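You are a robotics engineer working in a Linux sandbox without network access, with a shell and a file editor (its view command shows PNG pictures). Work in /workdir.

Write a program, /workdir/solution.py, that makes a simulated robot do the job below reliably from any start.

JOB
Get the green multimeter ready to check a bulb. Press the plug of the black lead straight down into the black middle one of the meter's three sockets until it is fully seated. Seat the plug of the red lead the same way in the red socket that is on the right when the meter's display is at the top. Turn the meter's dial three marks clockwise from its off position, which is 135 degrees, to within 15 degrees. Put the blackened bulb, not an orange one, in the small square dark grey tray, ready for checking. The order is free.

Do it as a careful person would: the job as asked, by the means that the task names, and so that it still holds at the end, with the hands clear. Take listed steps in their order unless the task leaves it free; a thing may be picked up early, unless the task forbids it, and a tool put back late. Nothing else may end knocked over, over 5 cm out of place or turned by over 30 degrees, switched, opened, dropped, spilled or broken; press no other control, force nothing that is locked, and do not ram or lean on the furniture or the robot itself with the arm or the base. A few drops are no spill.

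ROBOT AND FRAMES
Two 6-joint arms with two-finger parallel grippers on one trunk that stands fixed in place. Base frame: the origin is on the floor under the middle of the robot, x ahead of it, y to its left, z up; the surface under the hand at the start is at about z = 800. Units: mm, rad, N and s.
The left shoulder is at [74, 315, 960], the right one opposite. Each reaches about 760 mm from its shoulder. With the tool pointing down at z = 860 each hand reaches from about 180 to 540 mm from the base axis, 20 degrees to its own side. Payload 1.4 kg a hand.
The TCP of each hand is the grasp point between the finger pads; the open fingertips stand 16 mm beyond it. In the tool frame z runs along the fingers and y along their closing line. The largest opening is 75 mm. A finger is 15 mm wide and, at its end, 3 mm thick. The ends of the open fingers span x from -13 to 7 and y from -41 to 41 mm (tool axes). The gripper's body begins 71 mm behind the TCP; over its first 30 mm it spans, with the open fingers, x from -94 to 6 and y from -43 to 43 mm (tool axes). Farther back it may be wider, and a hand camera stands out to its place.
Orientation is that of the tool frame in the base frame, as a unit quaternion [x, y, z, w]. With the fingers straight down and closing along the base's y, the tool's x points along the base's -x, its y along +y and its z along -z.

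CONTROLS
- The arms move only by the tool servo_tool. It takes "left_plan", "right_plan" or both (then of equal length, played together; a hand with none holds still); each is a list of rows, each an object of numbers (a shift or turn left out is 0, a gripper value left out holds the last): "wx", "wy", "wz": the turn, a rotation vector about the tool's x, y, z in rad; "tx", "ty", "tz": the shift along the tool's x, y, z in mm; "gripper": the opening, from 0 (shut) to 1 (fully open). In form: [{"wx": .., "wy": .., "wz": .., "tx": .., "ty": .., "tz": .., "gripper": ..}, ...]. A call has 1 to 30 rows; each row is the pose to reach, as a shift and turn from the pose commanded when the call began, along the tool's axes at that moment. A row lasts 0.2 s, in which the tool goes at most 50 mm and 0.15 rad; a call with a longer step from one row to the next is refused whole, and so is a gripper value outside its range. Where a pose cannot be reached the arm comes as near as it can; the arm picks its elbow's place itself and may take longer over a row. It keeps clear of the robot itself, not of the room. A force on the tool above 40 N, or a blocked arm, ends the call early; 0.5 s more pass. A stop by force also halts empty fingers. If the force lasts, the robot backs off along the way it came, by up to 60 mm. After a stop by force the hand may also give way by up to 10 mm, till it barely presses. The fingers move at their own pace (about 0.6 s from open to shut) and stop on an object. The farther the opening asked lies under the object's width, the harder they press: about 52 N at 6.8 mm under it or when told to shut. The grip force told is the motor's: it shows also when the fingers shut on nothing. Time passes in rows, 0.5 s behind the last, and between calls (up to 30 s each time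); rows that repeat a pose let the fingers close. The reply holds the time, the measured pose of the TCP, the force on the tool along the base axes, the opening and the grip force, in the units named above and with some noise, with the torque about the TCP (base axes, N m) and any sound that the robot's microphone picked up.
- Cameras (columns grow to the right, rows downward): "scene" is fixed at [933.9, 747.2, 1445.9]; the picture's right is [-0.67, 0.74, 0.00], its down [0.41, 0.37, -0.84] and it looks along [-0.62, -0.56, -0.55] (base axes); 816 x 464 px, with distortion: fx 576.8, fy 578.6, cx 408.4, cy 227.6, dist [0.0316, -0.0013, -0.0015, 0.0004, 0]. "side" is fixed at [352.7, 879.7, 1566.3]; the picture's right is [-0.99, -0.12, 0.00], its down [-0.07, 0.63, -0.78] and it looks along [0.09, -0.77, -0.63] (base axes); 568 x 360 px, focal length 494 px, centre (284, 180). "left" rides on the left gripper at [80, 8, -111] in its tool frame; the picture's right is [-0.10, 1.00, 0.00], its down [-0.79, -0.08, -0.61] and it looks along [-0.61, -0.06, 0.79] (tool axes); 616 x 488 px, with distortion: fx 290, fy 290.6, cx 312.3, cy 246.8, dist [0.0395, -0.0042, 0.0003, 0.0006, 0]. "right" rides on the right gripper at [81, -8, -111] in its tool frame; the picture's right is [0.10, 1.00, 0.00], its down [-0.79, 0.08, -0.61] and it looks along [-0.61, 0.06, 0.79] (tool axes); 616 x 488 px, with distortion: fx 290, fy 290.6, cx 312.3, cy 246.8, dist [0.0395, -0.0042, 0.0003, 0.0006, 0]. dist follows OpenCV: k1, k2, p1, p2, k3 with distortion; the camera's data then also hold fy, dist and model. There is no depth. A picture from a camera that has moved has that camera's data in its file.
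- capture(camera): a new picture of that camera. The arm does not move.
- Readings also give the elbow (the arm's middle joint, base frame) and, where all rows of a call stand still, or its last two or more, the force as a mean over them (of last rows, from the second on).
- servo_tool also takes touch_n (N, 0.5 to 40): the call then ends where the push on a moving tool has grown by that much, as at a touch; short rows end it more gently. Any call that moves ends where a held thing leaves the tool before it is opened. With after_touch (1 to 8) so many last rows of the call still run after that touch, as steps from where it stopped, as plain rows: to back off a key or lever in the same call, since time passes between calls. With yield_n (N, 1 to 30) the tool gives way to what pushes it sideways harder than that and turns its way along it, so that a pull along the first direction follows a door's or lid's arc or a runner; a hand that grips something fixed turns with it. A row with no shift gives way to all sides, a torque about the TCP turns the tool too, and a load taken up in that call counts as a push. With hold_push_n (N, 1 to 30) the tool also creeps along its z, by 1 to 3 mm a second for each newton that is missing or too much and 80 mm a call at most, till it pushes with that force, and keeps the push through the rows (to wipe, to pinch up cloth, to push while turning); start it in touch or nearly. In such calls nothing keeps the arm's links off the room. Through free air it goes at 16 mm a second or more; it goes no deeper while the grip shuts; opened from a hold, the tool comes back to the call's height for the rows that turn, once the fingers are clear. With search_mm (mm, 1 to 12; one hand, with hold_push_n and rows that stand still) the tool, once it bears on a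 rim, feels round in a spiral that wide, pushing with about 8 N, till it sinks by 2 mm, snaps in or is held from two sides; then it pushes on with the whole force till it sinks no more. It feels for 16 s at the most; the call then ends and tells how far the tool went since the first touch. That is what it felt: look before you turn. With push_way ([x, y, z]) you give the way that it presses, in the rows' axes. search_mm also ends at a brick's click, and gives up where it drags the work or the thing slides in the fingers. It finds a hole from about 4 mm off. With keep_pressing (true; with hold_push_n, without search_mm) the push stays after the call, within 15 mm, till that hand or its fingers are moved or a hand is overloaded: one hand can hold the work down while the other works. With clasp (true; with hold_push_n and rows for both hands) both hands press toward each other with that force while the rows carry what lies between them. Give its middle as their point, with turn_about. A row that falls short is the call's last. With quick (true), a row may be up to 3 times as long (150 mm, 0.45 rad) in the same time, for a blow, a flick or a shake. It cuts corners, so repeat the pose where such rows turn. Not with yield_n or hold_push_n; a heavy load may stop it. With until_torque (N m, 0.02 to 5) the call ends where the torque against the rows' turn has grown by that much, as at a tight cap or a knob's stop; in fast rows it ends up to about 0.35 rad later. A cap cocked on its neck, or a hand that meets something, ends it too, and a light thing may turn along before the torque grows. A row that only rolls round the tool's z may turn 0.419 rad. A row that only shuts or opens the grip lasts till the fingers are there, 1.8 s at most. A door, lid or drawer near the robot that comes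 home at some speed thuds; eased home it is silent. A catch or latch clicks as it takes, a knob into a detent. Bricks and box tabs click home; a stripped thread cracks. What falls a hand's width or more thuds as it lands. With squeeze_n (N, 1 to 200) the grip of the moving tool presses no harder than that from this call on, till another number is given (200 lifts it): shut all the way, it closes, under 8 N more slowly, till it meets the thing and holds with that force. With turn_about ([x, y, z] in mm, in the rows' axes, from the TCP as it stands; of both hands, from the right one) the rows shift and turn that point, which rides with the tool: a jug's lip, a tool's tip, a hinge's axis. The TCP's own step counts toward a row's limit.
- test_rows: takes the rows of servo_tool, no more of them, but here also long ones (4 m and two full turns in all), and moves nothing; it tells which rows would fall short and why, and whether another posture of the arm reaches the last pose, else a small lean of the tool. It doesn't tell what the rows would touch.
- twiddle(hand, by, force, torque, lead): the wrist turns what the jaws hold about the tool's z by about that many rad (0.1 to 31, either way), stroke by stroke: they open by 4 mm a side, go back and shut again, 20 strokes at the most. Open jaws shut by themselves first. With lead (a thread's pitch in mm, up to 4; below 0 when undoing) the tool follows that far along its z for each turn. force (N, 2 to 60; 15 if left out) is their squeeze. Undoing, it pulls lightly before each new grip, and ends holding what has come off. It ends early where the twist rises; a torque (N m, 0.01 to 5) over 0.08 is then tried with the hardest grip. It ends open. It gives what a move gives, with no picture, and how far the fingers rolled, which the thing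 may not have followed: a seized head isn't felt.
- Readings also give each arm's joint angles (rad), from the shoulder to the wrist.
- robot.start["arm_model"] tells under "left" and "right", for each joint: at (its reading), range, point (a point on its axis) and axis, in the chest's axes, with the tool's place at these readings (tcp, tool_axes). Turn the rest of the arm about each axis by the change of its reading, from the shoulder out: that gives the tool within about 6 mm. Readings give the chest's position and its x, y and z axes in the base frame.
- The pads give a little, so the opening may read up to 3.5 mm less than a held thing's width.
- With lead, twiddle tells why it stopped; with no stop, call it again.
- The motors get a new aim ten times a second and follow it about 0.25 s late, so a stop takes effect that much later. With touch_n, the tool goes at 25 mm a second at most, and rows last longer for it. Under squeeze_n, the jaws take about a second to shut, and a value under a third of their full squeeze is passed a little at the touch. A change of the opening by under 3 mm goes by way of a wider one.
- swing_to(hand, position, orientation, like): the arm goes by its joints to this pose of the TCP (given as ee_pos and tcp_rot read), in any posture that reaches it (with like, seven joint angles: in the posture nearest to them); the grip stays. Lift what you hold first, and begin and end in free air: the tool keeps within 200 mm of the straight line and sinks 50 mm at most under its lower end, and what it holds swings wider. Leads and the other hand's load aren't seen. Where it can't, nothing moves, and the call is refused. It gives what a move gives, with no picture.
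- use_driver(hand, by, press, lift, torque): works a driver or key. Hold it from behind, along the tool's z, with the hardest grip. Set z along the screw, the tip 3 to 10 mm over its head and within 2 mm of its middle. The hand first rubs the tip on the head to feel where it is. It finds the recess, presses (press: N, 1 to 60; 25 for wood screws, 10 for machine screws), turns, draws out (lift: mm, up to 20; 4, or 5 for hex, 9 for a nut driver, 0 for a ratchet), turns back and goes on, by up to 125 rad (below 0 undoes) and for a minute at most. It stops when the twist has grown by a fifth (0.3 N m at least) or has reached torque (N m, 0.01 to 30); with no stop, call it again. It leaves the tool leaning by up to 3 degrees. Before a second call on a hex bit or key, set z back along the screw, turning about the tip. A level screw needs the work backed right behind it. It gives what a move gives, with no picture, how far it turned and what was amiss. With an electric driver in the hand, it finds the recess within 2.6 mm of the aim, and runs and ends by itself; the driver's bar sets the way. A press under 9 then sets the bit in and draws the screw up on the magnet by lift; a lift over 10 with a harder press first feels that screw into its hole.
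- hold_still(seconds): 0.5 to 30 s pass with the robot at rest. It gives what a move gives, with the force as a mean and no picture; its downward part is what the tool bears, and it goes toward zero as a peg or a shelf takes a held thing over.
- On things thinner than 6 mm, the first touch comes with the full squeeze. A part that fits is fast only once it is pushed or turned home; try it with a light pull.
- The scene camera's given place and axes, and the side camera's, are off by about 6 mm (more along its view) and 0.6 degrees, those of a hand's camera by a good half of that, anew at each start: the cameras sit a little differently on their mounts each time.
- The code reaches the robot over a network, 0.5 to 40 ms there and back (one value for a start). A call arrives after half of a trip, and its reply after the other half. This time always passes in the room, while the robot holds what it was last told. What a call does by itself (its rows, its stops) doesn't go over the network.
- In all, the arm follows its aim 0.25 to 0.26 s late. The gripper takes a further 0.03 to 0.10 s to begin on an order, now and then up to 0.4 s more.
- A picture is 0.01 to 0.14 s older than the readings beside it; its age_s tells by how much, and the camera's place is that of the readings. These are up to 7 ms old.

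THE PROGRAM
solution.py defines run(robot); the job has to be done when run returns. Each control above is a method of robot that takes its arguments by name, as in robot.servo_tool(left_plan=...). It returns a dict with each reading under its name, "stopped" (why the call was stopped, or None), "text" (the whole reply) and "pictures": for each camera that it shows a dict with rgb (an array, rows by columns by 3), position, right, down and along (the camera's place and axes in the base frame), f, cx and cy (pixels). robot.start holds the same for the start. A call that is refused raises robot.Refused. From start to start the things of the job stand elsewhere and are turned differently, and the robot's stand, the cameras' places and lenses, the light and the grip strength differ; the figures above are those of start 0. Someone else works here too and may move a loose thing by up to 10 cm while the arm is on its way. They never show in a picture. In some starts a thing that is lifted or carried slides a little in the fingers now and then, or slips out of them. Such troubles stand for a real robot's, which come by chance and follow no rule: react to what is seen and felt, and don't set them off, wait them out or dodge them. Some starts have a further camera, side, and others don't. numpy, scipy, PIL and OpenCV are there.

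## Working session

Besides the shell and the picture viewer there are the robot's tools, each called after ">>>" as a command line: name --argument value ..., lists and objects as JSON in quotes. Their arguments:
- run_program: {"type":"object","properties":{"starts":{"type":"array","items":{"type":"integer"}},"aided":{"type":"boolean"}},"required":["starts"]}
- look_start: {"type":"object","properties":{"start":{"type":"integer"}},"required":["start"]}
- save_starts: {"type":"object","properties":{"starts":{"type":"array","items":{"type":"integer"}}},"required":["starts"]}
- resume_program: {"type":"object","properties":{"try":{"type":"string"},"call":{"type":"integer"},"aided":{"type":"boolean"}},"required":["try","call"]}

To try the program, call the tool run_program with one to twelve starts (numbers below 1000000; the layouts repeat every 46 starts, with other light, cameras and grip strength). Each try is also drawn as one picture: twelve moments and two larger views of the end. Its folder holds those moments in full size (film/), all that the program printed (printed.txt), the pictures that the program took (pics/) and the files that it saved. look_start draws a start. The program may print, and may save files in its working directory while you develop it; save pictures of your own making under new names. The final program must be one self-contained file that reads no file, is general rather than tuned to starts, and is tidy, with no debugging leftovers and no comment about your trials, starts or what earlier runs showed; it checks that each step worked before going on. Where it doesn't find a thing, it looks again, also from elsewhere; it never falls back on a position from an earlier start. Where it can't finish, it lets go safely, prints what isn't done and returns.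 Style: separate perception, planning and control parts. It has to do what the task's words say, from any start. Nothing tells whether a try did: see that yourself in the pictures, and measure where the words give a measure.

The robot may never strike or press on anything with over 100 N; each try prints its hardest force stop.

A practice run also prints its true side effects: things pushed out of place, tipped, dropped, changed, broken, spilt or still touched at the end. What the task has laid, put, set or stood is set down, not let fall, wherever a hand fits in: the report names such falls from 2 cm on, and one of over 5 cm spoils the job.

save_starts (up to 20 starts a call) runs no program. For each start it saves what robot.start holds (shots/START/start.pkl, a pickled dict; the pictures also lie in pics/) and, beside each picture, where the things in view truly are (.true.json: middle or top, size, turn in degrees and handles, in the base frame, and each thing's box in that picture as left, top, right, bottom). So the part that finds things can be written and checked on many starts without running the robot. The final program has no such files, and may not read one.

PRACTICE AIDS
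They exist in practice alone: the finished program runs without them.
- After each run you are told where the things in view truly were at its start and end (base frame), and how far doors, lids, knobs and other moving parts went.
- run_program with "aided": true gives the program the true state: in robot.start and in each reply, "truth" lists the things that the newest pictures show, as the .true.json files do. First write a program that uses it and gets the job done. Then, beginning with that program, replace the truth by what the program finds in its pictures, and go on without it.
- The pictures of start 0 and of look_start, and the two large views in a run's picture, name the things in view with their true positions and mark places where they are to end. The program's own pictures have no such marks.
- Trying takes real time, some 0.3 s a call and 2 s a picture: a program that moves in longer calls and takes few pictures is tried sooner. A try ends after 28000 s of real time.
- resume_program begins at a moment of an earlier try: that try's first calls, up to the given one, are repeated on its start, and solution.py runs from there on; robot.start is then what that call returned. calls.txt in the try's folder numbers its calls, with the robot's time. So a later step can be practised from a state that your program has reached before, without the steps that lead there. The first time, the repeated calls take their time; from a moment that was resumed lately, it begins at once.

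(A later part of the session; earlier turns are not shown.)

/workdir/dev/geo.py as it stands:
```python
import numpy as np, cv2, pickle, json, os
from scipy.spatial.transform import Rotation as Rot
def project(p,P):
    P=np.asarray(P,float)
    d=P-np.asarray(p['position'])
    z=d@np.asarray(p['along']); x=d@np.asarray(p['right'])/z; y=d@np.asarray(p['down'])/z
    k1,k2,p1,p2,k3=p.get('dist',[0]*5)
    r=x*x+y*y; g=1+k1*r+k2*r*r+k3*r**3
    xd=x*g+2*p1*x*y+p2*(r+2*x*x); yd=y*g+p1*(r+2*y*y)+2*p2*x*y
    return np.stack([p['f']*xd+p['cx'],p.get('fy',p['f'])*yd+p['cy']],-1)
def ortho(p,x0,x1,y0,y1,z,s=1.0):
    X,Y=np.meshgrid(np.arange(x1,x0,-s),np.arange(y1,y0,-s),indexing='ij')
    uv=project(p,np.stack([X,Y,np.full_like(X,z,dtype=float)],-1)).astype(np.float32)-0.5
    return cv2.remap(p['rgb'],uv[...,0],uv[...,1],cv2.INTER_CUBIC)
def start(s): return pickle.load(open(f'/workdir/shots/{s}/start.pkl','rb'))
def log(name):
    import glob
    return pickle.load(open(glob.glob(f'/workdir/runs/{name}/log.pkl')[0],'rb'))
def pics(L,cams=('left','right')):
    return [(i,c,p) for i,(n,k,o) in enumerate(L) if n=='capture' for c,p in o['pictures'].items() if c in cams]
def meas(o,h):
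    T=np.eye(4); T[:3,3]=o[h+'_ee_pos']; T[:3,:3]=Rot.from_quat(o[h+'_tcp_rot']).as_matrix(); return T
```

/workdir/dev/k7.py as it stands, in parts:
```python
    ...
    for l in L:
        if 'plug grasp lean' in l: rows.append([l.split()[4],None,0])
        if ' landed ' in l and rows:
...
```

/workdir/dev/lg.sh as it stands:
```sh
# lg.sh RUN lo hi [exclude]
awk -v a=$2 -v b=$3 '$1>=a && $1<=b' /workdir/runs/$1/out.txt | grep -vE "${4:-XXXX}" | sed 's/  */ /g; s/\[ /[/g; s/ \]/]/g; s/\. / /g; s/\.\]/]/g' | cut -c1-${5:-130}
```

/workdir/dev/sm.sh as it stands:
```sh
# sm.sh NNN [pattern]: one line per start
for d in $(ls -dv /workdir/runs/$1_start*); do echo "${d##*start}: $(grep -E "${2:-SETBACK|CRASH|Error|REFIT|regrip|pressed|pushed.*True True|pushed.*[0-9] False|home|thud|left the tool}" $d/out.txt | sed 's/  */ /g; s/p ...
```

>>> run_program --starts '[1026,1022,1023,1030,1032,1034,1039,1042,1015,1045,1046,1047]' --aided true

```text
start 1026: the program ran to its end; ended at 512 s after 242 calls; force stops 0; side effects: none; picture: runs/027_start1026/film.png
truly, at the start (base frame, mm): 
truly, at the end (base frame, mm): 
truly, parts that move: green multimeter dial turns from 0 (shut) to 180 (open) degrees: 0 at the start, 0 to 135.3 on the way, 135 at the end; green multimeter light button slides from 0 (shut) to 2 (open) mm: -0 at the start, -0 to -0 on the way, -0 at the end; green multimeter max button slides from 0 (shut) to 2 (open) mm: -0 at the start, -0 to -0 on the way, -0 at the end; green multimeter hold button slides from 0 (shut) to 2 (open) mm: -0 at the start, -0 to -0 on the way, -0 at the end; green multimeter rel button slides from 0 (shut) to 2 (open) mm: -0 at the start, -0 to -0 on the way, -0 at the end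; left bench drawer slides from 0 (shut) to 320 (open) mm: 0 at the start, 0 to 0 on the way, 0 at the end

start 1022: the program ran to its end; ended at 590 s after 302 calls; force stops 0; side effects: none; picture: runs/027_start1022/film.png
truly, at the start (base frame, mm): black lead plug middle [525.0, 264.0, 816.0], turned 75.0 degrees; green multimeter middle [624.0, 43.0, 819.0], turned 89.0 degrees; red lead plug middle [508.0, 221.0, 816.0], turned 49.0 degrees; green multimeter dial middle [641.0, 43.0, 843.0], turned to 0.0 degrees (shut 0.0, open 180.0); blackened bulb middle [580.0, -101.0, 811.0], turned -90.0 degrees; small tray middle [404.0, -21.0, 810.0], turned 178.0 degrees; blue ring lug middle [641.0, -376.0, 803.0], turned -85.0 degrees; relay middle [660.0, -250.0, 820.0], turned -40.0 degrees; left bench drawer middle [505.0, 140.0, 684.0], slid to 0.0 (shut 0.0, open 320.0); green ring lug middle [675.0, -364.0, 803.0], turned -89.0 degrees; black bench probe middle [678.0, 266.0, 805.0], turned 174.0 degrees; green multimeter rel button middle [598.0, 69.0, 840.0], slid to -0.0 (shut 0.0, open 2.0); yellow ring lug middle [709.0, -352.0, 803.0], turned -93.0 degrees; green multimeter max button middle [598.0, 52.0, 840.0], slid to -0.0 (shut 0.0, open 2.0); right bench drawer middle [505.0, -540.0, 684.0], slid to 0.0 (shut 0.0, open 320.0); indicator bulb middle [707.0, 382.0, 811.0], turned -50.0 degrees
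truly, at the end (base frame, mm): black lead plug middle [692.0, 52.0, 841.0], turned 95.0 degrees; green multimeter middle [605.0, 49.0, 819.0], turned 92.0 degrees; red lead plug middle [691.0, 74.0, 841.0], turned 92.0 degrees; green multimeter dial middle [622.0, 49.0, 843.0], turned to 134.3 degrees (shut 0.0, open 180.0); blackened bulb middle [418.0, -12.0, 815.0], turned -157.0 degrees; small tray middle [404.0, -21.0, 810.0], turned 178.0 degrees; blue ring lug middle [641.0, -376.0, 803.0], turned -85.0 degrees; right bench drawer middle [505.0, -540.0, 684.0], slid to 0.0 (shut 0.0, open 320.0); green ring lug middle [675.0, -364.0, 803.0], turned -89.0 degrees; relay middle [660.0, -250.0, 820.0], turned -40.0 degrees; yellow ring lug middle [709.0, -352.0, 803.0], turned -93.0 degrees; socket wrench middle [665.0, -584.0, 806.0], turned -81.0 degrees; left bench drawer middle [505.0, 140.0, 684.0], slid to 0.0 (shut 0.0, open 320.0)
truly, parts that move: green multimeter dial turns from 0 (shut) to 180 (open) degrees: 0 at the start, 0 to 135.9 on the way, 134.3 at the end; left bench drawer slides from 0 (shut) to 320 (open) mm: 0 at the start, 0 to 0 on the way, 0 at the end; green multimeter rel button slides from 0 (shut) to 2 (open) mm: -0 at the start, -0 to -0 on the way, -0 at the end; green multimeter max button slides from 0 (shut) to 2 (open) mm: -0 at the start, -0 to -0 on the way, -0 at the end; right bench drawer slides from 0 (shut) to 320 (open) mm: 0 at the start, 0 to 0 on the way, 0 at the end; green multimeter light button slides from 0 (shut) to 2 (open) mm: -0 at the start, -0 to -0 on the way, -0 at the end; green multimeter hold button slides from 0 (shut) to 2 (open) mm: -0 at the start, -0 to -0 on the way, -0 at the end; tester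 power switch turns from -16 (shut) to 16 (open) degrees: -16 at the start, -16 to -16 on the way, -16 at the end

start 1023: the program ran to its end; ended at 513 s after 225 calls; force stops 0; side effects: none; picture: runs/027_start1023/film.png
truly, at the start (base frame, mm): black lead plug middle [463.0, 221.0, 816.0], turned 11.0 degrees; green multimeter middle [463.0, 31.0, 819.0], turned -17.0 degrees; red lead plug middle [520.0, 175.0, 815.0], turned -111.0 degrees; green multimeter dial middle [458.0, 15.0, 843.0], turned to 0.0 degrees (shut 0.0, open 180.0); blackened bulb middle [530.0, -151.0, 811.0], turned -90.0 degrees; small tray middle [391.0, -193.0, 810.0], turned 161.0 degrees; relay middle [610.0, -300.0, 820.0], turned -40.0 degrees; blue ring lug middle [591.0, -426.0, 803.0], turned -85.0 degrees; green multimeter hold button middle [446.0, 64.0, 840.0], slid to -0.0 (shut 0.0, open 2.0); green multimeter light button middle [462.0, 59.0, 840.0], slid to -0.0 (shut 0.0, open 2.0); green multimeter max button middle [478.0, 54.0, 840.0], slid to -0.0 (shut 0.0, open 2.0); green ring lug middle [625.0, -414.0, 803.0], turned -89.0 degrees; black bench probe middle [628.0, 216.0, 805.0], turned 174.0 degrees; green multimeter rel button middle [495.0, 49.0, 840.0], slid to -0.0 (shut 0.0, open 2.0); relay middle [630.0, -170.0, 820.0], turned -76.0 degrees; indicator bulb middle [657.0, 332.0, 811.0], turned -50.0 degrees
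truly, at the end (base frame, mm): black lead plug middle [433.0, -48.0, 841.0], turned 1.0 degrees; green multimeter middle [459.0, 34.0, 819.0], turned -20.0 degrees; red lead plug middle [494.0, -63.0, 813.0], turned -154.0 degrees; green multimeter dial middle [453.0, 18.0, 843.0], turned to 135.0 degrees (shut 0.0, open 180.0); blackened bulb middle [402.0, -189.0, 815.0], turned 163.0 degrees; small tray middle [391.0, -193.0, 810.0], turned 161.0 degrees; blue ring lug middle [591.0, -426.0, 803.0], turned -85.0 degrees; relay middle [610.0, -300.0, 820.0], turned -40.0 degrees; green ring lug middle [625.0, -414.0, 803.0], turned -89.0 degrees; right bench drawer middle [455.0, -590.0, 684.0], slid to 0.0 (shut 0.0, open 320.0); green multimeter hold button middle [444.0, 67.0, 840.0], slid to -0.0 (shut 0.0, open 2.0); yellow ring lug middle [659.0, -402.0, 803.0], turned -93.0 degrees; green multimeter light button middle [460.0, 61.0, 840.0], slid to -0.0 (shut 0.0, open 2.0); green multimeter max button middle [475.0, 56.0, 840.0], slid to -0.0 (shut 0.0, open 2.0); indicator bulb middle [657.0, 332.0, 811.0], turned -50.0 degrees; black bench probe middle [609.0, 213.0, 805.0], turned 164.0 degrees
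truly, parts that move: green multimeter dial turns from 0 (shut) to 180 (open) degrees: 0 at the start, 0 to 135 on the way, 135 at the end; green multimeter hold button slides from 0 (shut) to 2 (open) mm: -0 at the start, -0 to -0 on the way, -0 at the end; green multimeter light button slides from 0 (shut) to 2 (open) mm: -0 at the start, -0 to -0 on the way, -0 at the end; green multimeter max button slides from 0 (shut) to 2 (open) mm: -0 at the start, -0 to -0 on the way, -0 at the end; green multimeter rel button slides from 0 (shut) to 2 (open) mm: -0 at the start, -0 to -0 on the way, -0 at the end; left bench drawer slides from 0 (shut) to 320 (open) mm: 0 at the start, 0 to 0 on the way, 0 at the end; right bench drawer slides from 0 (shut) to 320 (open) mm: 0 at the start, 0 to 0 on the way, 0 at the end

start 1030: the program ran to its end; ended at 364 s after 178 calls; force stops 0; side effects: none; picture: runs/027_start1030/film.png
truly, at the start (base frame, mm): 
truly, at the end (base frame, mm): black lead plug middle [438.0, 28.0, 841.0], turned -175.0 degrees; green multimeter middle [443.0, 97.0, 819.0], turned -4.0 degrees; red lead plug middle [469.0, 18.0, 841.0], turned 91.0 degrees; green multimeter dial middle [442.0, 80.0, 843.0], turned to 134.9 degrees (shut 0.0, open 180.0); blackened bulb middle [455.0, -97.0, 815.0], turned -50.0 degrees; small tray middle [457.0, -96.0, 810.0], turned 127.0 degrees; green multimeter hold button middle [420.0, 125.0, 840.0], slid to -0.0 (shut 0.0, open 2.0); green multimeter light button middle [437.0, 124.0, 840.0], slid to -0.0 (shut 0.0, open 2.0); green multimeter max button middle [453.0, 123.0, 840.0], slid to -0.0 (shut 0.0, open 2.0); green multimeter rel button middle [470.0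, 122.0, 840.0], slid to -0.0 (shut 0.0, open 2.0); blue ring lug middle [641.0, -426.0, 803.0], turned -85.0 degrees; right bench drawer middle [505.0, -590.0, 684.0], slid to 0.0 (shut 0.0, open 320.0); green ring lug middle [675.0, -414.0, 803.0], turned -89.0 degrees
truly, parts that move: green multimeter dial turns from 0 (shut) to 180 (open) degrees: 0 at the start, 0 to 135 on the way, 134.9 at the end; green multimeter hold button slides from 0 (shut) to 2 (open) mm: -0 at the start, -0 to -0 on the way, -0 at the end; green multimeter light button slides from 0 (shut) to 2 (open) mm: -0 at the start, -0 to -0 on the way, -0 at the end; green multimeter max button slides from 0 (shut) to 2 (open) mm: -0 at the start, -0 to -0 on the way, -0 at the end; green multimeter rel button slides from 0 (shut) to 2 (open) mm: -0 at the start, -0 to -0 on the way, -0 at the end; right bench drawer slides from 0 (shut) to 320 (open) mm: 0 at the start, 0 to 0 on the way, 0 at the end; left bench drawer slides from 0 (shut) to 320 (open) mm: 0 at the start, 0 to 0 on the way, 0 at the end

start 1032: the program ran to its end; ended at 300 s after 152 calls; force stops 0; side effects: none; picture: runs/027_start1032/film.png
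truly, at the start (base frame, mm): black lead plug middle [428.0, 336.0, 816.0], turned 67.0 degrees; green multimeter middle [329.0, 113.0, 819.0], turned 19.0 degrees; red lead plug middle [470.0, 220.0, 816.0], turned 176.0 degrees; green multimeter dial middle [335.0, 97.0, 843.0], turned to 0.0 degrees (shut 0.0, open 180.0); blackened bulb middle [480.0, -101.0, 811.0], turned -90.0 degrees; small tray middle [320.0, -152.0, 810.0], turned -29.0 degrees; green multimeter rel button middle [345.0, 146.0, 840.0], slid to -0.0 (shut 0.0, open 2.0); green multimeter max button middle [329.0, 141.0, 840.0], slid to -0.0 (shut 0.0, open 2.0); blue ring lug middle [541.0, -376.0, 803.0], turned -85.0 degrees; relay middle [560.0, -250.0, 820.0], turned -40.0 degrees; green multimeter light button middle [313.0, 135.0, 840.0], slid to -0.0 (shut 0.0, open 2.0); green multimeter hold button middle [297.0, 129.0, 840.0], slid to -0.0 (shut 0.0, open 2.0); black bench probe middle [578.0, 266.0, 805.0], turned 174.0 degrees; green ring lug middle [575.0, -364.0, 803.0], turned -89.0 degrees; yellow ring lug middle [609.0, -352.0, 803.0], turned -93.0 degrees; indicator bulb middle [607.0, 382.0, 811.0], turned -50.0 degrees
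truly, at the end (base frame, mm): black lead plug middle [358.0, 32.0, 841.0], turned 18.0 degrees; green multimeter middle [329.0, 114.0, 819.0], turned 20.0 degrees; red lead plug middle [384.0, 49.0, 841.0], turned 97.0 degrees; green multimeter dial middle [334.0, 98.0, 843.0], turned to 135.0 degrees (shut 0.0, open 180.0); blackened bulb middle [331.0, -145.0, 815.0], turned -132.0 degrees; small tray middle [320.0, -152.0, 810.0], turned -29.0 degrees; green multimeter rel button middle [343.0, 147.0, 840.0], slid to -0.0 (shut 0.0, open 2.0); green multimeter max button middle [327.0, 141.0, 840.0], slid to -0.0 (shut 0.0, open 2.0); green multimeter light button middle [312.0, 135.0, 840.0], slid to -0.0 (shut 0.0, open 2.0); green multimeter hold button middle [296.0, 130.0, 840.0], slid to -0.0 (shut 0.0, open 2.0); blue ring lug middle [541.0, -376.0, 803.0], turned -85.0 degrees; green ring lug middle [575.0, -364.0, 803.0], turned -89.0 degrees; black bench probe middle [558.0, 267.0, 805.0], turned 162.0 degrees; relay middle [560.0, -250.0, 820.0], turned -40.0 degrees; right bench drawer middle [405.0, -540.0, 684.0], slid to 0.0 (shut 0.0, open 320.0); indicator bulb middle [607.0, 382.0, 811.0], turned -50.0 degrees
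truly, parts that move: green multimeter dial turns from 0 (shut) to 180 (open) degrees: 0 at the start, 0 to 135.2 on the way, 135 at the end; green multimeter rel button slides from 0 (shut) to 2 (open) mm: -0 at the start, -0 to -0 on the way, -0 at the end; green multimeter max button slides from 0 (shut) to 2 (open) mm: -0 at the start, -0 to -0 on the way, -0 at the end; green multimeter light button slides from 0 (shut) to 2 (open) mm: -0 at the start, -0 to -0 on the way, -0 at the end; green multimeter hold button slides from 0 (shut) to 2 (open) mm: -0 at the start, -0 to -0 on the way, -0 at the end; right bench drawer slides from 0 (shut) to 320 (open) mm: 0 at the start, 0 to 0 on the way, 0 at the end; left bench drawer slides from 0 (shut) to 320 (open) mm: 0 at the start, 0 to 0 on the way, 0 at the end

start 1034: the program ran to its end; ended at 633 s after 330 calls; force stops 0; side effects: none; picture: runs/027_start1034/film.png
truly, at the start (base frame, mm): black lead plug middle [722.0, 219.0, 816.0], turned -38.0 degrees; green multimeter middle [475.0, 58.0, 819.0], turned 93.0 degrees; red lead plug middle [546.0, 154.0, 815.0], turned -76.0 degrees; green multimeter dial middle [492.0, 59.0, 843.0], turned to 0.0 degrees (shut 0.0, open 180.0); blackened bulb middle [580.0, -101.0, 811.0], turned -90.0 degrees; small tray middle [452.0, -206.0, 810.0], turned 176.0 degrees; green multimeter rel button middle [448.0, 82.0, 840.0], slid to -0.0 (shut 0.0, open 2.0); green multimeter max button middle [448.0, 65.0, 840.0], slid to -0.0 (shut 0.0, open 2.0); green multimeter light button middle [449.0, 48.0, 840.0], slid to -0.0 (shut 0.0, open 2.0); blue ring lug middle [641.0, -376.0, 803.0], turned -85.0 degrees; relay middle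 [660.0, -250.0, 820.0], turned -40.0 degrees; green multimeter hold button middle [450.0, 32.0, 840.0], slid to -0.0 (shut 0.0, open 2.0); left bench drawer middle [505.0, 140.0, 684.0], slid to 0.0 (shut 0.0, open 320.0); green ring lug middle [675.0, -364.0, 803.0], turned -89.0 degrees; black bench probe middle [676.0, 269.0, 805.0], turned 173.0 degrees; yellow ring lug middle [709.0, -352.0, 803.0], turned -93.0 degrees
truly, at the end (base frame, mm): black lead plug middle [754.0, 163.0, 814.0], turned -77.0 degrees; green multimeter middle [475.0, 57.0, 819.0], turned 96.0 degrees; red lead plug middle [559.0, 87.0, 841.0], turned 92.0 degrees; green multimeter dial middle [492.0, 59.0, 843.0], turned to 135.0 degrees (shut 0.0, open 180.0); blackened bulb middle [466.0, -202.0, 815.0], turned 165.0 degrees; small tray middle [452.0, -206.0, 810.0], turned 176.0 degrees; green multimeter rel button middle [447.0, 80.0, 840.0], slid to -0.0 (shut 0.0, open 2.0); right bench drawer middle [505.0, -540.0, 684.0], slid to 0.0 (shut 0.0, open 320.0); green multimeter max button middle [448.0, 63.0, 840.0], slid to -0.0 (shut 0.0, open 2.0); blue ring lug middle [641.0, -376.0, 803.0], turned -85.0 degrees; green multimeter light button middle [450.0, 46.0, 840.0], slid to -0.0 (shut 0.0, open 2.0); green multimeter hold button middle [452.0, 30.0, 840.0], slid to -0.0 (shut 0.0, open 2.0); green ring lug middle [675.0, -364.0, 803.0], turned -89.0 degrees; relay middle [660.0, -250.0, 820.0], turned -40.0 degrees; left bench drawer middle [505.0, 140.0, 684.0], slid to 0.0 (shut 0.0, open 320.0); black bench probe middle [676.0, 270.0, 805.0], turned 172.0 degrees
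truly, parts that move: green multimeter dial turns from 0 (shut) to 180 (open) degrees: 0 at the start, 0 to 135 on the way, 135 at the end; green multimeter rel button slides from 0 (shut) to 2 (open) mm: -0 at the start, -0 to -0 on the way, -0 at the end; green multimeter max button slides from 0 (shut) to 2 (open) mm: -0 at the start, -0 to -0 on the way, -0 at the end; green multimeter light button slides from 0 (shut) to 2 (open) mm: -0 at the start, -0 to -0 on the way, -0 at the end; green multimeter hold button slides from 0 (shut) to 2 (open) mm: -0 at the start, -0 to -0 on the way, -0 at the end; left bench drawer slides from 0 (shut) to 320 (open) mm: 0 at the start, 0 to 0 on the way, 0 at the end; right bench drawer slides from 0 (shut) to 320 (open) mm: 0 at the start, 0 to 0 on the way, 0 at the end; tester power switch turns from -16 (shut) to 16 (open) degrees: -16 at the start, -16 to -16 on the way, -16 at the end
Not done: the black plug is not seated (there is no room to lay a lead down).

start 1039: the program ran to its end; ended at 324 s after 150 calls; force stops 0; side effects: none; picture: runs/027_start1039/film.png
truly, at the start (base frame, mm): 
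truly, at the end (base frame, mm): black lead plug middle [390.0, -63.0, 841.0], turned 109.0 degrees; green multimeter middle [456.0, -41.0, 819.0], turned -71.0 degrees; red lead plug middle [397.0, -86.0, 841.0], turned 94.0 degrees; green multimeter dial middle [440.0, -46.0, 843.0], turned to 134.9 degrees (shut 0.0, open 180.0); blackened bulb middle [417.0, -320.0, 815.0], turned 37.0 degrees; small tray middle [404.0, -314.0, 810.0], turned 62.0 degrees; blue ring lug middle [641.0, -476.0, 803.0], turned -85.0 degrees; relay middle [660.0, -350.0, 820.0], turned -40.0 degrees; green multimeter rel button middle [489.0, -56.0, 840.0], slid to -0.0 (shut 0.0, open 2.0); green multimeter max button middle [483.0, -40.0, 840.0], slid to -0.0 (shut 0.0, open 2.0); green ring lug middle [675.0, -464.0, 803.0], turned -89.0 degrees; green multimeter light button middle [478.0, -25.0, 840.0], slid to -0.0 (shut 0.0, open 2.0); right bench drawer middle [505.0, -640.0, 684.0], slid to 0.0 (shut 0.0, open 320.0); green multimeter hold button middle [472.0, -9.0, 840.0], slid to -0.0 (shut 0.0, open 2.0); indicator bulb middle [707.0, 282.0, 811.0], turned -50.0 degrees
truly, parts that move: green multimeter dial turns from 0 (shut) to 180 (open) degrees: 0 at the start, 0 to 135 on the way, 134.9 at the end; green multimeter rel button slides from 0 (shut) to 2 (open) mm: -0 at the start, -0 to -0 on the way, -0 at the end; green multimeter max button slides from 0 (shut) to 2 (open) mm: -0 at the start, -0 to -0 on the way, -0 at the end; green multimeter light button slides from 0 (shut) to 2 (open) mm: -0 at the start, -0 to -0 on the way, -0 at the end; green multimeter hold button slides from 0 (shut) to 2 (open) mm: -0 at the start, -0 to -0 on the way, -0 at the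 end; left bench drawer slides from 0 (shut) to 320 (open) mm: 0 at the start, 0 to 0 on the way, 0 at the end; right bench drawer slides from 0 (shut) to 320 (open) mm: 0 at the start, 0 to 0 on the way, 0 at the end

start 1042: the program ran to its end; ended at 384 s after 193 calls; force stops 0; side effects: none; picture: runs/027_start1042/film.png
truly, at the start (base frame, mm): black lead plug middle [619.0, 272.0, 816.0], turned -54.0 degrees; green multimeter middle [544.0, -34.0, 819.0], turned -102.0 degrees; red lead plug middle [515.0, 174.0, 816.0], turned 133.0 degrees; green multimeter dial middle [527.0, -30.0, 843.0], turned to 0.0 degrees (shut 0.0, open 180.0); blackened bulb middle [580.0, -151.0, 811.0], turned -90.0 degrees; small tray middle [466.0, -251.0, 810.0], turned -58.0 degrees; relay middle [660.0, -300.0, 820.0], turned -40.0 degrees; blue ring lug middle [641.0, -426.0, 803.0], turned -85.0 degrees; green multimeter rel button middle [564.0, -64.0, 840.0], slid to -0.0 (shut 0.0, open 2.0); green multimeter max button middle [567.0, -47.0, 840.0], slid to -0.0 (shut 0.0, open 2.0); black bench probe middle [678.0, 216.0, 805.0], turned 174.0 degrees; green ring lug middle [675.0, -414.0, 803.0], turned -89.0 degrees; left bench drawer middle [505.0, 90.0, 684.0], slid to 0.0 (shut 0.0, open 320.0); relay middle [680.0, -170.0, 820.0], turned -76.0 degrees; indicator bulb middle [707.0, 332.0, 811.0], turned -50.0 degrees; green multimeter light button middle [571.0, -31.0, 840.0], slid to -0.0 (shut 0.0, open 2.0)
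truly, at the end (base frame, mm): black lead plug middle [460.0, -21.0, 841.0], turned -59.0 degrees; green multimeter middle [543.0, -33.0, 819.0], turned -102.0 degrees; red lead plug middle [470.0, -41.0, 841.0], turned 71.0 degrees; green multimeter dial middle [527.0, -30.0, 843.0], turned to 135.0 degrees (shut 0.0, open 180.0); blackened bulb middle [475.0, -247.0, 815.0], turned -157.0 degrees; small tray middle [466.0, -251.0, 810.0], turned -58.0 degrees; blue ring lug middle [641.0, -426.0, 803.0], turned -85.0 degrees; relay middle [660.0, -300.0, 820.0], turned -40.0 degrees; right bench drawer middle [505.0, -590.0, 684.0], slid to 0.0 (shut 0.0, open 320.0); green ring lug middle [675.0, -414.0, 803.0], turned -89.0 degrees; black bench lead middle [583.0, 95.0, 816.0]; green multimeter rel button middle [563.0, -64.0, 840.0], slid to -0.0 (shut 0.0, open 2.0); yellow ring lug middle [709.0, -402.0, 803.0], turned -93.0 degrees; indicator bulb middle [707.0, 332.0, 811.0], turned -50.0 degrees; black bench probe middle [568.0, 79.0, 808.0], turned -155.0 degrees; green multimeter max button middle [567.0, -47.0, 840.0], slid to -0.0 (shut 0.0, open 2.0)
truly, parts that move: green multimeter dial turns from 0 (shut) to 180 (open) degrees: 0 at the start, 0 to 135 on the way, 135 at the end; green multimeter rel button slides from 0 (shut) to 2 (open) mm: -0 at the start, -0 to -0 on the way, -0 at the end; green multimeter max button slides from 0 (shut) to 2 (open) mm: -0 at the start, -0 to -0 on the way, -0 at the end; left bench drawer slides from 0 (shut) to 320 (open) mm: 0 at the start, 0 to 0 on the way, 0 at the end; green multimeter light button slides from 0 (shut) to 2 (open) mm: -0 at the start, -0 to -0 on the way, -0 at the end; right bench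 drawer slides from 0 (shut) to 320 (open) mm: 0 at the start, 0 to 0 on the way, 0 at the end; green multimeter hold button slides from 0 (shut) to 2 (open) mm: -0 at the start, -0 to -0 on the way, -0 at the end

start 1015: the program ran to its end; ended at 293 s after 149 calls; force stops 0; side effects: none; picture: runs/027_start1015/film.png
truly, at the start (base frame, mm): 
truly, at the end (base frame, mm): black lead plug middle [367.0, 97.0, 841.0], turned 173.0 degrees; green multimeter middle [444.0, 84.0, 819.0], turned -93.0 degrees; red lead plug middle [373.0, 65.0, 841.0], turned 82.0 degrees; green multimeter dial middle [427.0, 85.0, 843.0], turned to 135.0 degrees (shut 0.0, open 180.0); blackened bulb middle [429.0, -121.0, 815.0], turned -133.0 degrees; small tray middle [420.0, -127.0, 810.0], turned -29.0 degrees; blue ring lug middle [591.0, -426.0, 803.0], turned -85.0 degrees; relay middle [610.0, -300.0, 820.0], turned -40.0 degrees; green multimeter hold button middle [471.0, 108.0, 840.0], slid to -0.0 (shut 0.0, open 2.0); green ring lug middle [625.0, -414.0, 803.0], turned -89.0 degrees; green multimeter light button middle [470.0, 91.0, 840.0], slid to -0.0 (shut 0.0, open 2.0); right bench drawer middle [455.0, -590.0, 684.0], slid to 0.0 (shut 0.0, open 320.0); green multimeter max button middle [469.0, 74.0, 840.0], slid to -0.0 (shut 0.0, open 2.0); yellow ring lug middle [659.0, -402.0, 803.0], turned -93.0 degrees; green multimeter rel button middle [469.0, 58.0, 840.0], slid to -0.0 (shut 0.0, open 2.0); indicator bulb middle [657.0, 332.0, 811.0], turned -50.0 degrees
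truly, parts that move: green multimeter dial turns from 0 (shut) to 180 (open) degrees: 0 at the start, 0 to 135 on the way, 135 at the end; green multimeter max button slides from 0 (shut) to 2 (open) mm: -0 at the start, -0 to -0 on the way, -0 at the end; green multimeter rel button slides from 0 (shut) to 2 (open) mm: -0 at the start, -0 to -0 on the way, -0 at the end; green multimeter light button slides from 0 (shut) to 2 (open) mm: -0 at the start, -0 to -0 on the way, -0 at the end; green multimeter hold button slides from 0 (shut) to 2 (open) mm: -0 at the start, -0 to -0 on the way, -0 at the end; left bench drawer slides from 0 (shut) to 320 (open) mm: 0 at the start, 0 to 0 on the way, 0 at the end; right bench drawer slides from 0 (shut) to 320 (open) mm: 0 at the start, 0 to 0 on the way, 0 at the end

start 1045: the program ran to its end; ended at 346 s after 175 calls; force stops 0; side effects: none; picture: runs/027_start1045/film.png
truly, at the start (base frame, mm): 
truly, at the end (base frame, mm): 
truly, parts that move: green multimeter dial turns from 0 (shut) to 180 (open) degrees: 0 at the start, 0 to 135 on the way, 134.9 at the end; green multimeter hold button slides from 0 (shut) to 2 (open) mm: -0 at the start, -0 to -0 on the way, -0 at the end; green multimeter light button slides from 0 (shut) to 2 (open) mm: -0 at the start, -0 to -0 on the way, -0 at the end; green multimeter max button slides from 0 (shut) to 2 (open) mm: -0 at the start, -0 to -0 on the way, -0 at the end; green multimeter rel button slides from 0 (shut) to 2 (open) mm: -0 at the start, -0 to -0 on the way, -0 at the end

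start 1046: the program ran to its end; ended at 325 s after 156 calls; force stops 0; side effects: none; picture: runs/027_start1046/film.png
truly, at the start (base frame, mm): black lead plug middle [546.0, 271.0, 816.0], turned -100.0 degrees; green multimeter middle [534.0, 7.0, 819.0], turned -63.0 degrees; red lead plug middle [557.0, 141.0, 816.0], turned 23.0 degrees; green multimeter dial middle [519.0, -1.0, 843.0], turned to 0.0 degrees (shut 0.0, open 180.0); blackened bulb middle [630.0, -151.0, 811.0], turned -90.0 degrees; small tray middle [460.0, -265.0, 810.0], turned 25.0 degrees; green multimeter hold button middle [546.0, 41.0, 840.0], slid to -0.0 (shut 0.0, open 2.0); green multimeter light button middle [554.0, 26.0, 840.0], slid to -0.0 (shut 0.0, open 2.0); relay middle [710.0, -300.0, 820.0], turned -40.0 degrees; left bench drawer middle [555.0, 90.0, 684.0], slid to 0.0 (shut 0.0, open 320.0); blue ring lug middle [691.0, -426.0, 803.0], turned -85.0 degrees; green multimeter max button middle [561.0, 11.0, 840.0], slid to -0.0 (shut 0.0, open 2.0); green multimeter rel button middle [569.0, -4.0, 840.0], slid to -0.0 (shut 0.0, open 2.0); black bench lead middle [730.0, 257.0, 804.0]; black bench probe middle [728.0, 216.0, 805.0], turned 174.0 degrees; green ring lug middle [725.0, -414.0, 803.0], turned -89.0 degrees
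truly, at the end (base frame, mm): black lead plug middle [463.0, -19.0, 841.0], turned -170.0 degrees; green multimeter middle [534.0, 7.0, 819.0], turned -63.0 degrees; red lead plug middle [483.0, -47.0, 841.0], turned 90.0 degrees; green multimeter dial middle [519.0, 0.0, 843.0], turned to 135.0 degrees (shut 0.0, open 180.0); blackened bulb middle [468.0, -270.0, 815.0], turned -166.0 degrees; small tray middle [460.0, -265.0, 810.0], turned 25.0 degrees; right bench drawer middle [555.0, -590.0, 684.0], slid to 0.0 (shut 0.0, open 320.0); blue ring lug middle [691.0, -426.0, 803.0], turned -85.0 degrees; green multimeter hold button middle [546.0, 42.0, 840.0], slid to -0.0 (shut 0.0, open 2.0)
truly, parts that move: green multimeter dial turns from 0 (shut) to 180 (open) degrees: 0 at the start, 0 to 135 on the way, 135 at the end; green multimeter hold button slides from 0 (shut) to 2 (open) mm: -0 at the start, -0 to -0 on the way, -0 at the end; green multimeter light button slides from 0 (shut) to 2 (open) mm: -0 at the start, -0 to -0 on the way, -0 at the end; left bench drawer slides from 0 (shut) to 320 (open) mm: 0 at the start, 0 to 0 on the way, 0 at the end; green multimeter max button slides from 0 (shut) to 2 (open) mm: -0 at the start, -0 to -0 on the way, -0 at the end; green multimeter rel button slides from 0 (shut) to 2 (open) mm: -0 at the start, -0 to -0 on the way, -0 at the end; right bench drawer slides from 0 (shut) to 320 (open) mm: 0 at the start, 0 to 0 on the way, 0 at the end

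start 1047: the program ran to its end; ended at 307 s after 156 calls; force stops 0; side effects: none; picture: runs/027_start1047/film.png
truly, at the start (base frame, mm): 
truly, at the end (base frame, mm): black lead plug middle [356.0, 151.0, 841.0], turned -178.0 degrees; green multimeter middle [381.0, 69.0, 819.0], turned -162.0 degrees; red lead plug middle [332.0, 128.0, 841.0], turned -24.0 degrees; green multimeter dial middle [376.0, 85.0, 843.0], turned to 135.0 degrees (shut 0.0, open 180.0); blackened bulb middle [370.0, -228.0, 815.0], turned -158.0 degrees; small tray middle [355.0, -232.0, 810.0], turned -138.0 degrees; blue ring lug middle [541.0, -426.0, 803.0], turned -85.0 degrees; relay middle [560.0, -300.0, 820.0], turned -40.0 degrees; green ring lug middle [575.0, -414.0, 803.0], turned -89.0 degrees; indicator bulb middle [607.0, 332.0, 811.0], turned -50.0 degrees; right bench drawer middle [405.0, -590.0, 684.0], slid to 0.0 (shut 0.0, open 320.0); yellow ring lug middle [609.0, -402.0, 803.0], turned -93.0 degrees; black bench probe middle [570.0, 209.0, 805.0], turned 173.0 degrees; green multimeter light button middle [397.0, 47.0, 840.0], slid to -0.0 (shut 0.0, open 2.0); green multimeter hold button middle [413.0, 52.0, 840.0], slid to -0.0 (shut 0.0, open 2.0); green multimeter max button middle [381.0, 41.0, 840.0], slid to -0.0 (shut 0.0, open 2.0)
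truly, parts that move: green multimeter dial turns from 0 (shut) to 180 (open) degrees: 0 at the start, 0 to 135 on the way, 135 at the end; green multimeter light button slides from 0 (shut) to 2 (open) mm: -0 at the start, -0 to -0 on the way, -0 at the end; green multimeter max button slides from 0 (shut) to 2 (open) mm: -0 at the start, -0 to -0 on the way, -0 at the end; green multimeter hold button slides from 0 (shut) to 2 (open) mm: -0 at the start, -0 to -0 on the way, -0 at the end; green multimeter rel button slides from 0 (shut) to 2 (open) mm: -0 at the start, -0 to -0 on the way, -0 at the end; left bench drawer slides from 0 (shut) to 320 (open) mm: 0 at the start, 0 to 0 on the way, 0 at the end; right bench drawer slides from 0 (shut) to 320 (open) mm: 0 at the start, 0 to 0 on the way, 0 at the end
```

```bash
cd /workdir/dev; sh sm.sh 027 "SETBACK|CRASH|Error|righting|DRAW|pressed|pushed|expected|thud|plug grasp" | sed 's/plug grasp //g'; python fin.py 027
```

```text
1015: 56 lean 25 skew 0 trail 0 tail 33;82 p[1.2 0.3 -5.1];84 P12 True 12.57 49.27;86 P15 True 13.58 60.37;97 lean 25 skew 0 trail 180 tail 162;122 p[0.1 -1.1 -0.1];133 p[1.9 -0.1 -5.8];135 P12 True 13.1 40.58;137 P15 True 13.09 50.0;
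1022: 100 SETBACK the dial is out of reach;140 lean 41 skew 0 trail 0 tail -42;167 p[1.6 0.2 -8.3];169 P12 True 13.46 89.1;171 P15 True 13.69 109.24;182 SETBACK there is no way to grip the black plug;182 righting [533. 255. 802. -75. 11. -9.] [561. 324. 800. -4. 1. -42.;199 lean 41 skew 0 trail 0 tail -42;226 p[2.9 0.4 -0.1];240 p[2.4 -3.8 -0.1];254 p[-0.6 0.4 -6.2];256 P12 True 12.46 88.75;258 P15 True 12.64 110.0;
1023: 80 lean 45 skew 0 trail -180 tail -201;115 p[-2.5 -4.6 1.1];135 p[10. -21. -7.5];137 P12 False 13.74 89.36;139 P15 False 13.75 100.23;141 P18 False 13.84 111.96;143 P22 False 13.89 127.92;145 P26 False 13.9 134.83;147 P30 False 12.96 139.15;158 lean 29 skew 0 trail 0 tail -82;184 p[2.8 4.3 -0.7];197 p[-1.7 0.2 -0.6];209 p[0.2 0.2 -7.2];211 P12 True 12.7 54.74;213 P15 True 12.79 67.88;
1026: 81 lean 45 skew 0 trail -180 tail -213;108 p[-4. 0.9 -0.1];118 p[1.1 -0.5 0.1];130 p[-1.8 1. 0.];140 p[1.5 0.2 0.];148 p[-0.5 -0.7 0.];162 p[5.2 -0.4 -5.7];164 P12 True 13.41 100.03;166 P15 True 13.28 112.2;196 lean 49 skew 10 trail 0 tail -116;217 p[2. -0.1 -7.3];219 P12 False 8.66 0.0;221 P15 True 14.22 0.0;223 P18 True 14.19 0.0;
1030: 58 lean 13 skew -10 trail 0 tail 95;87 p[3. -0.6 -1.2];96 p[-0.4 0.1 -6.6];98 P12 True 11.93 44.81;100 P15 True 12.13 55.49;111 lean 49 skew 0 trail 180 tail 133;140 p[-1.5 -2.2 -1.5];152 p[-1.3 -0. -1.2];162 p[0.3 -0.4 -5.9];164 P12 True 14.01 64.07;166 P15 True 13.08 79.65;
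1032: 56 lean 21 skew -10 trail 0 tail 86;83 p[0.1 2.1 -1.2];95 p[0.5 0.4 -6.5];97 P12 True 12.74 49.96;99 P15 True 12.84 61.31;110 lean 25 skew 0 trail 0 tail -23;136 p[-0.3 0.5 -5.9];138 P12 True 12.7 55.89;140 P15 True 12.74 68.5;
1034: 79 lean 25 skew 50 trail 0 tail -166;93 expected True False;112 p[2.2 -0.2 3.3];120 p[-0.6 0.1 3.5];130 p[-6.8 -0.4 3.5];144 p[-6.8 1.2 3.4];152 p[-2. -0.7 3.5];165 p[-10. 0.2 -1.9];167 P12 False 7.76 67.65;169 P15 False 8.22 81.44;171 P18 True 12.48 92.6;173 P22 True 12.57 110.61;184 SETBACK there is no way to grip the black plug;184 SETBACK no way to stand a plug up;188 SETBACK there is no room to lay a lead down;196 SETBACK there is no way to grip the black plug;196 SETBACK no way to stand a plug up;200 SETBACK there is no room to lay a lead down;208 SETBACK there is no way to grip the black plug;208 SETBACK no way to stand a plug up;212 SETBACK there is no room to lay a lead down;220 SETBACK there is no way to grip the black plug;220 SETBACK no way to stand a plug up;224 SETBACK there is no room to lay a lead down;232 SETBACK there is no way to grip the black plug;232 SETBACK no way to stand a plug up;236 SETBACK there is no room to lay a lead down;244 SETBACK there is no way to grip the black plug;244 righting [737. 227. 801. -4. 4. -139.] [763. 154. 800. 0. 0. 176.];264 SETBACK there is no way to grip the black plug;270 SETBACK there is no room to lay a lead down;298 SETBACK there is no way to grip the black plug;298 SETBACK no way to stand a plug up;302 SETBACK there is no room to lay a lead down;316 SETBACK there is no way to grip the black plug;316 SETBACK no way to stand a plug up;320 SETBACK there is no room to lay a lead down;
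1039: 63 lean 29 skew -10 trail 0 tail 60;90 p[-0.1 0.1 -6.8];92 P12 True 12.32 61.3;94 P15 True 12.35 75.8;105 lean 29 skew 0 trail 0 tail 51;134 p[1.1 0.1 -7.];136 P12 True 13.91 52.62;138 P15 True 13.85 64.79;
1042: 80 lean 29 skew 0 trail 0 tail 43;109 p[0.9 0.2 -7.4];111 P12 True 13.49 72.06;113 P15 True 13.44 88.36;124 lean 29 skew 0 trail -180 tail -145;152 p[-1.4 0.9 0.2];164 p[0.3 -1.4 -0.];177 p[2.6 0.2 -6.1];179 P12 True 13.41 55.83;181 P15 True 13.25 68.25;
1045: 71 lean 29 skew 0 trail 0 tail -54;97 p[0.3 0.1 -6.9];99 P12 True 12.55 56.75;101 P15 True 13.15 69.94;112 lean 17 skew 20 trail 0 tail -123;140 p[1.5 0.2 0.5];151 p[-0.1 0.3 -6.2];153 P12 True 13.81 43.52;155 P15 True 14.3 53.88;
1046: 77 lean 33 skew 0 trail 0 tail -66;100 p[1.1 0.2 -6.9];102 P12 True 12.41 72.4;104 P15 True 12.48 88.57;115 lean 33 skew 0 trail 180 tail 171;140 p[1. -0.4 -6.9];142 P12 True 12.54 67.97;144 P15 True 12.73 83.22;
1047: 57 lean 17 skew 0 trail -180 tail -177;83 p[1.2 -0. -6.6];85 P12 True 11.73 22.33;87 P15 True 11.77 27.55;98 lean 25 skew 0 trail 180 tail 170;124 p[-0. -1.8 0.5];136 p[2.5 0.2 -4.6];138 P12 True 12.44 35.67;140 P15 True 12.29 42.85;
1015  r(22,-78,841) b(-1,-78,841) bulb 11/815 gmeter 2/-1 stray 0/0 rprobe 2/-11 bprobe 5/4
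1022  r(22,-78,841) b(-0,-79,841) bulb 17/815 gmeter 20/3 stray 0/0 bprobe 28/6 rprobe 4/-4
1023  r(72,-85,813) b(1,-78,841) bulb 12/815 gmeter 5/-3 stray 0/0 bprobe 1/0 rprobe 9/-1
1026  r(22,-79,841) b(0,-78,841) bulb 12/815 gmeter 2/6 stray 0/0 rprobe 4/2 bprobe 3/2
1030  r(23,-78,841) b(1,-77,841) bulb 2/815 gmeter 1/-1 stray 0/0 rprobe 1/-2 bprobe 9/1
1032  r(21,-78,841) b(-1,-79,841) bulb 13/815 gmeter 1/1 stray 0/0 bprobe 20/-12 rprobe 1/-5
1034  r(22,-78,841) b(77,-297,814) bulb 15/815 gmeter 1/3 stray 0/0 bprobe 1/-1 rprobe 2/0
1039  r(21,-79,841) b(-1,-78,841) bulb 14/815 gmeter 0/0 stray 0/0 rprobe 25/-8 bprobe 1/0
1042  r(22,-78,841) b(-0,-78,841) bulb 10/815 gmeter 1/0 stray 0/0 bprobe 176/31 rprobe 8/-4
1045  r(22,-78,841) b(0,-78,841) bulb 9/815 gmeter 1/-1 stray 0/0 rprobe 5/-4 bprobe 17/0
1046  r(21,-77,841) b(-1,-78,841) bulb 9/815 gmeter 0/0 stray 0/0 bprobe 1/0 rprobe 1/-2
1047  r(23,-77,841) b(1,-78,841) bulb 16/815 gmeter 4/-3 stray 0/0 rprobe 1/-1 bprobe 11/-1
```

```bash
cd /workdir/dev; sh lg.sh 027_start1023 76 150 "XXX" 110 | grep -v "pushed"
```

```text
76 spot_plug red 1 0.92 [532 177 801 -12 12 158] 0.91 [533 178 799 -16 12 156]
78 meter fit 173 0.94 [-0.4 1 -0.4 -0.1 0.4 0.3]
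80 meter fit 47 0.84 [0.7 1.7 -1.2 0.5 0.1 -0]
80 spot_plug red 2 0.95 [542 159 801 -8 12 158] 0.93 [542 159 800 -7 11 158]
80 spot_plug black 2 0.89 [477 220 803 1 -1 -82] 0.87 [477 220 803 1 -1 -82]
80 plug grasp lean 45 skew 0 trail -180 tail -201
82 meter fit 77 0.79 [-0.4 -1.4 -1.4 -0 -0.1 0]
82 follow red 0.92 43 0.96 [0.7 0.8 0.5 0.3 2 -1.7]
83 settled [-1.1 0.1 -1.4]
84 meter fit none
84 follow red 0.77 33 0.79 [-0.1 0.8 -1.1 -0 0.1 0]
86 settled [-1 0.7 -0.3]
87 meter fit none
87 follow red 0.26 9 0.21 [3.4 0.9 0.8 0.4 1.1 -0.1]
90 settled [0.8 0.4 0.8]
91 grip left 8.8 52.1
93 meter fit none
93 follow red 0.36 6 0.26 [0.1 -0 -0.3 -0 -0.2 0.2]
94 TRUE red lead plug [518.0, 175.0, 834.0] -111.0 11
95 meter fit none
95 follow red 0.48 11 0.33 [-1.5 -0.1 -6.6 0.1 4.3 4.4]
96 TRUE red lead plug [517.0, 175.0, 941.0] -111.0 10
97 TRUE red lead plug [436.0, -18.0, 950.0] 163.0 4
97 TRUE red bench probe [625.0, 97.0, 805.0] -171.0 5
99 meter fit 57 0.78 [5.6 -6.5 4.1 -0.9 0.3 -0.2]
99 follow red 0.65 16 0.7 [-0.1 -0.2 -0.6 -0.2 -1.7 0.7]
102 settled [-3.8 2.5 -1.6]
103 meter fit 54 0.64 [-1.9 0.8 -0.2 -0.1 0 0.1]
103 follow red 0.69 17 0.74 [0 -0.1 -0.6 -0.1 -1.7 0.9]
106 settled [0.6 -0.1 -0.9]
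107 meter fit 57 0.61 [5.6 -1.8 1.7 0.1 -0.1 -0]
107 follow red 0.67 17 0.74 [0.5 -0.1 -0.5 -0.1 -2.7 0.5]
113 landed [0 0] [-1.1 -0 -0.9]
115 meter fit 62 0.68 [0.2 0.3 0.8 0.3 0.2 0.2]
115 pressed [-2.5 -4.6 1.1]
126 settled [-2.3 1.9 -0.9]
127 meter fit 64 0.7 [-0.6 0.5 -0.9 -0.1 0.5 0]
127 follow red 0.7 18 0.75 [0.2 -0.1 -0.6 -0.1 -1.7 0.7]
133 landed [2.7 2.7] [0.6 -12.4 12.5]
135 meter fit 72 0.66 [-11.1 1.4 -1.6 0.2 0.6 -2.7]
135 pressed [10 -21 -7.5]
137 meter fit 69 0.62 [-6.4 3.4 -0.7 1 0.5 -2.5]
139 meter fit 71 0.66 [-7.9 1.8 -2.5 1.2 0.9 -2.6]
141 meter fit 68 0.64 [-9.3 3 -2.1 1.5 0.9 -2.6]
143 meter fit 64 0.62 [-8.3 3.3 -3.4 1.5 0.8 -2.5]
145 meter fit 67 0.65 [-6.5 2.5 -0.6 1.4 0.4 -2.5]
147 meter fit none
```

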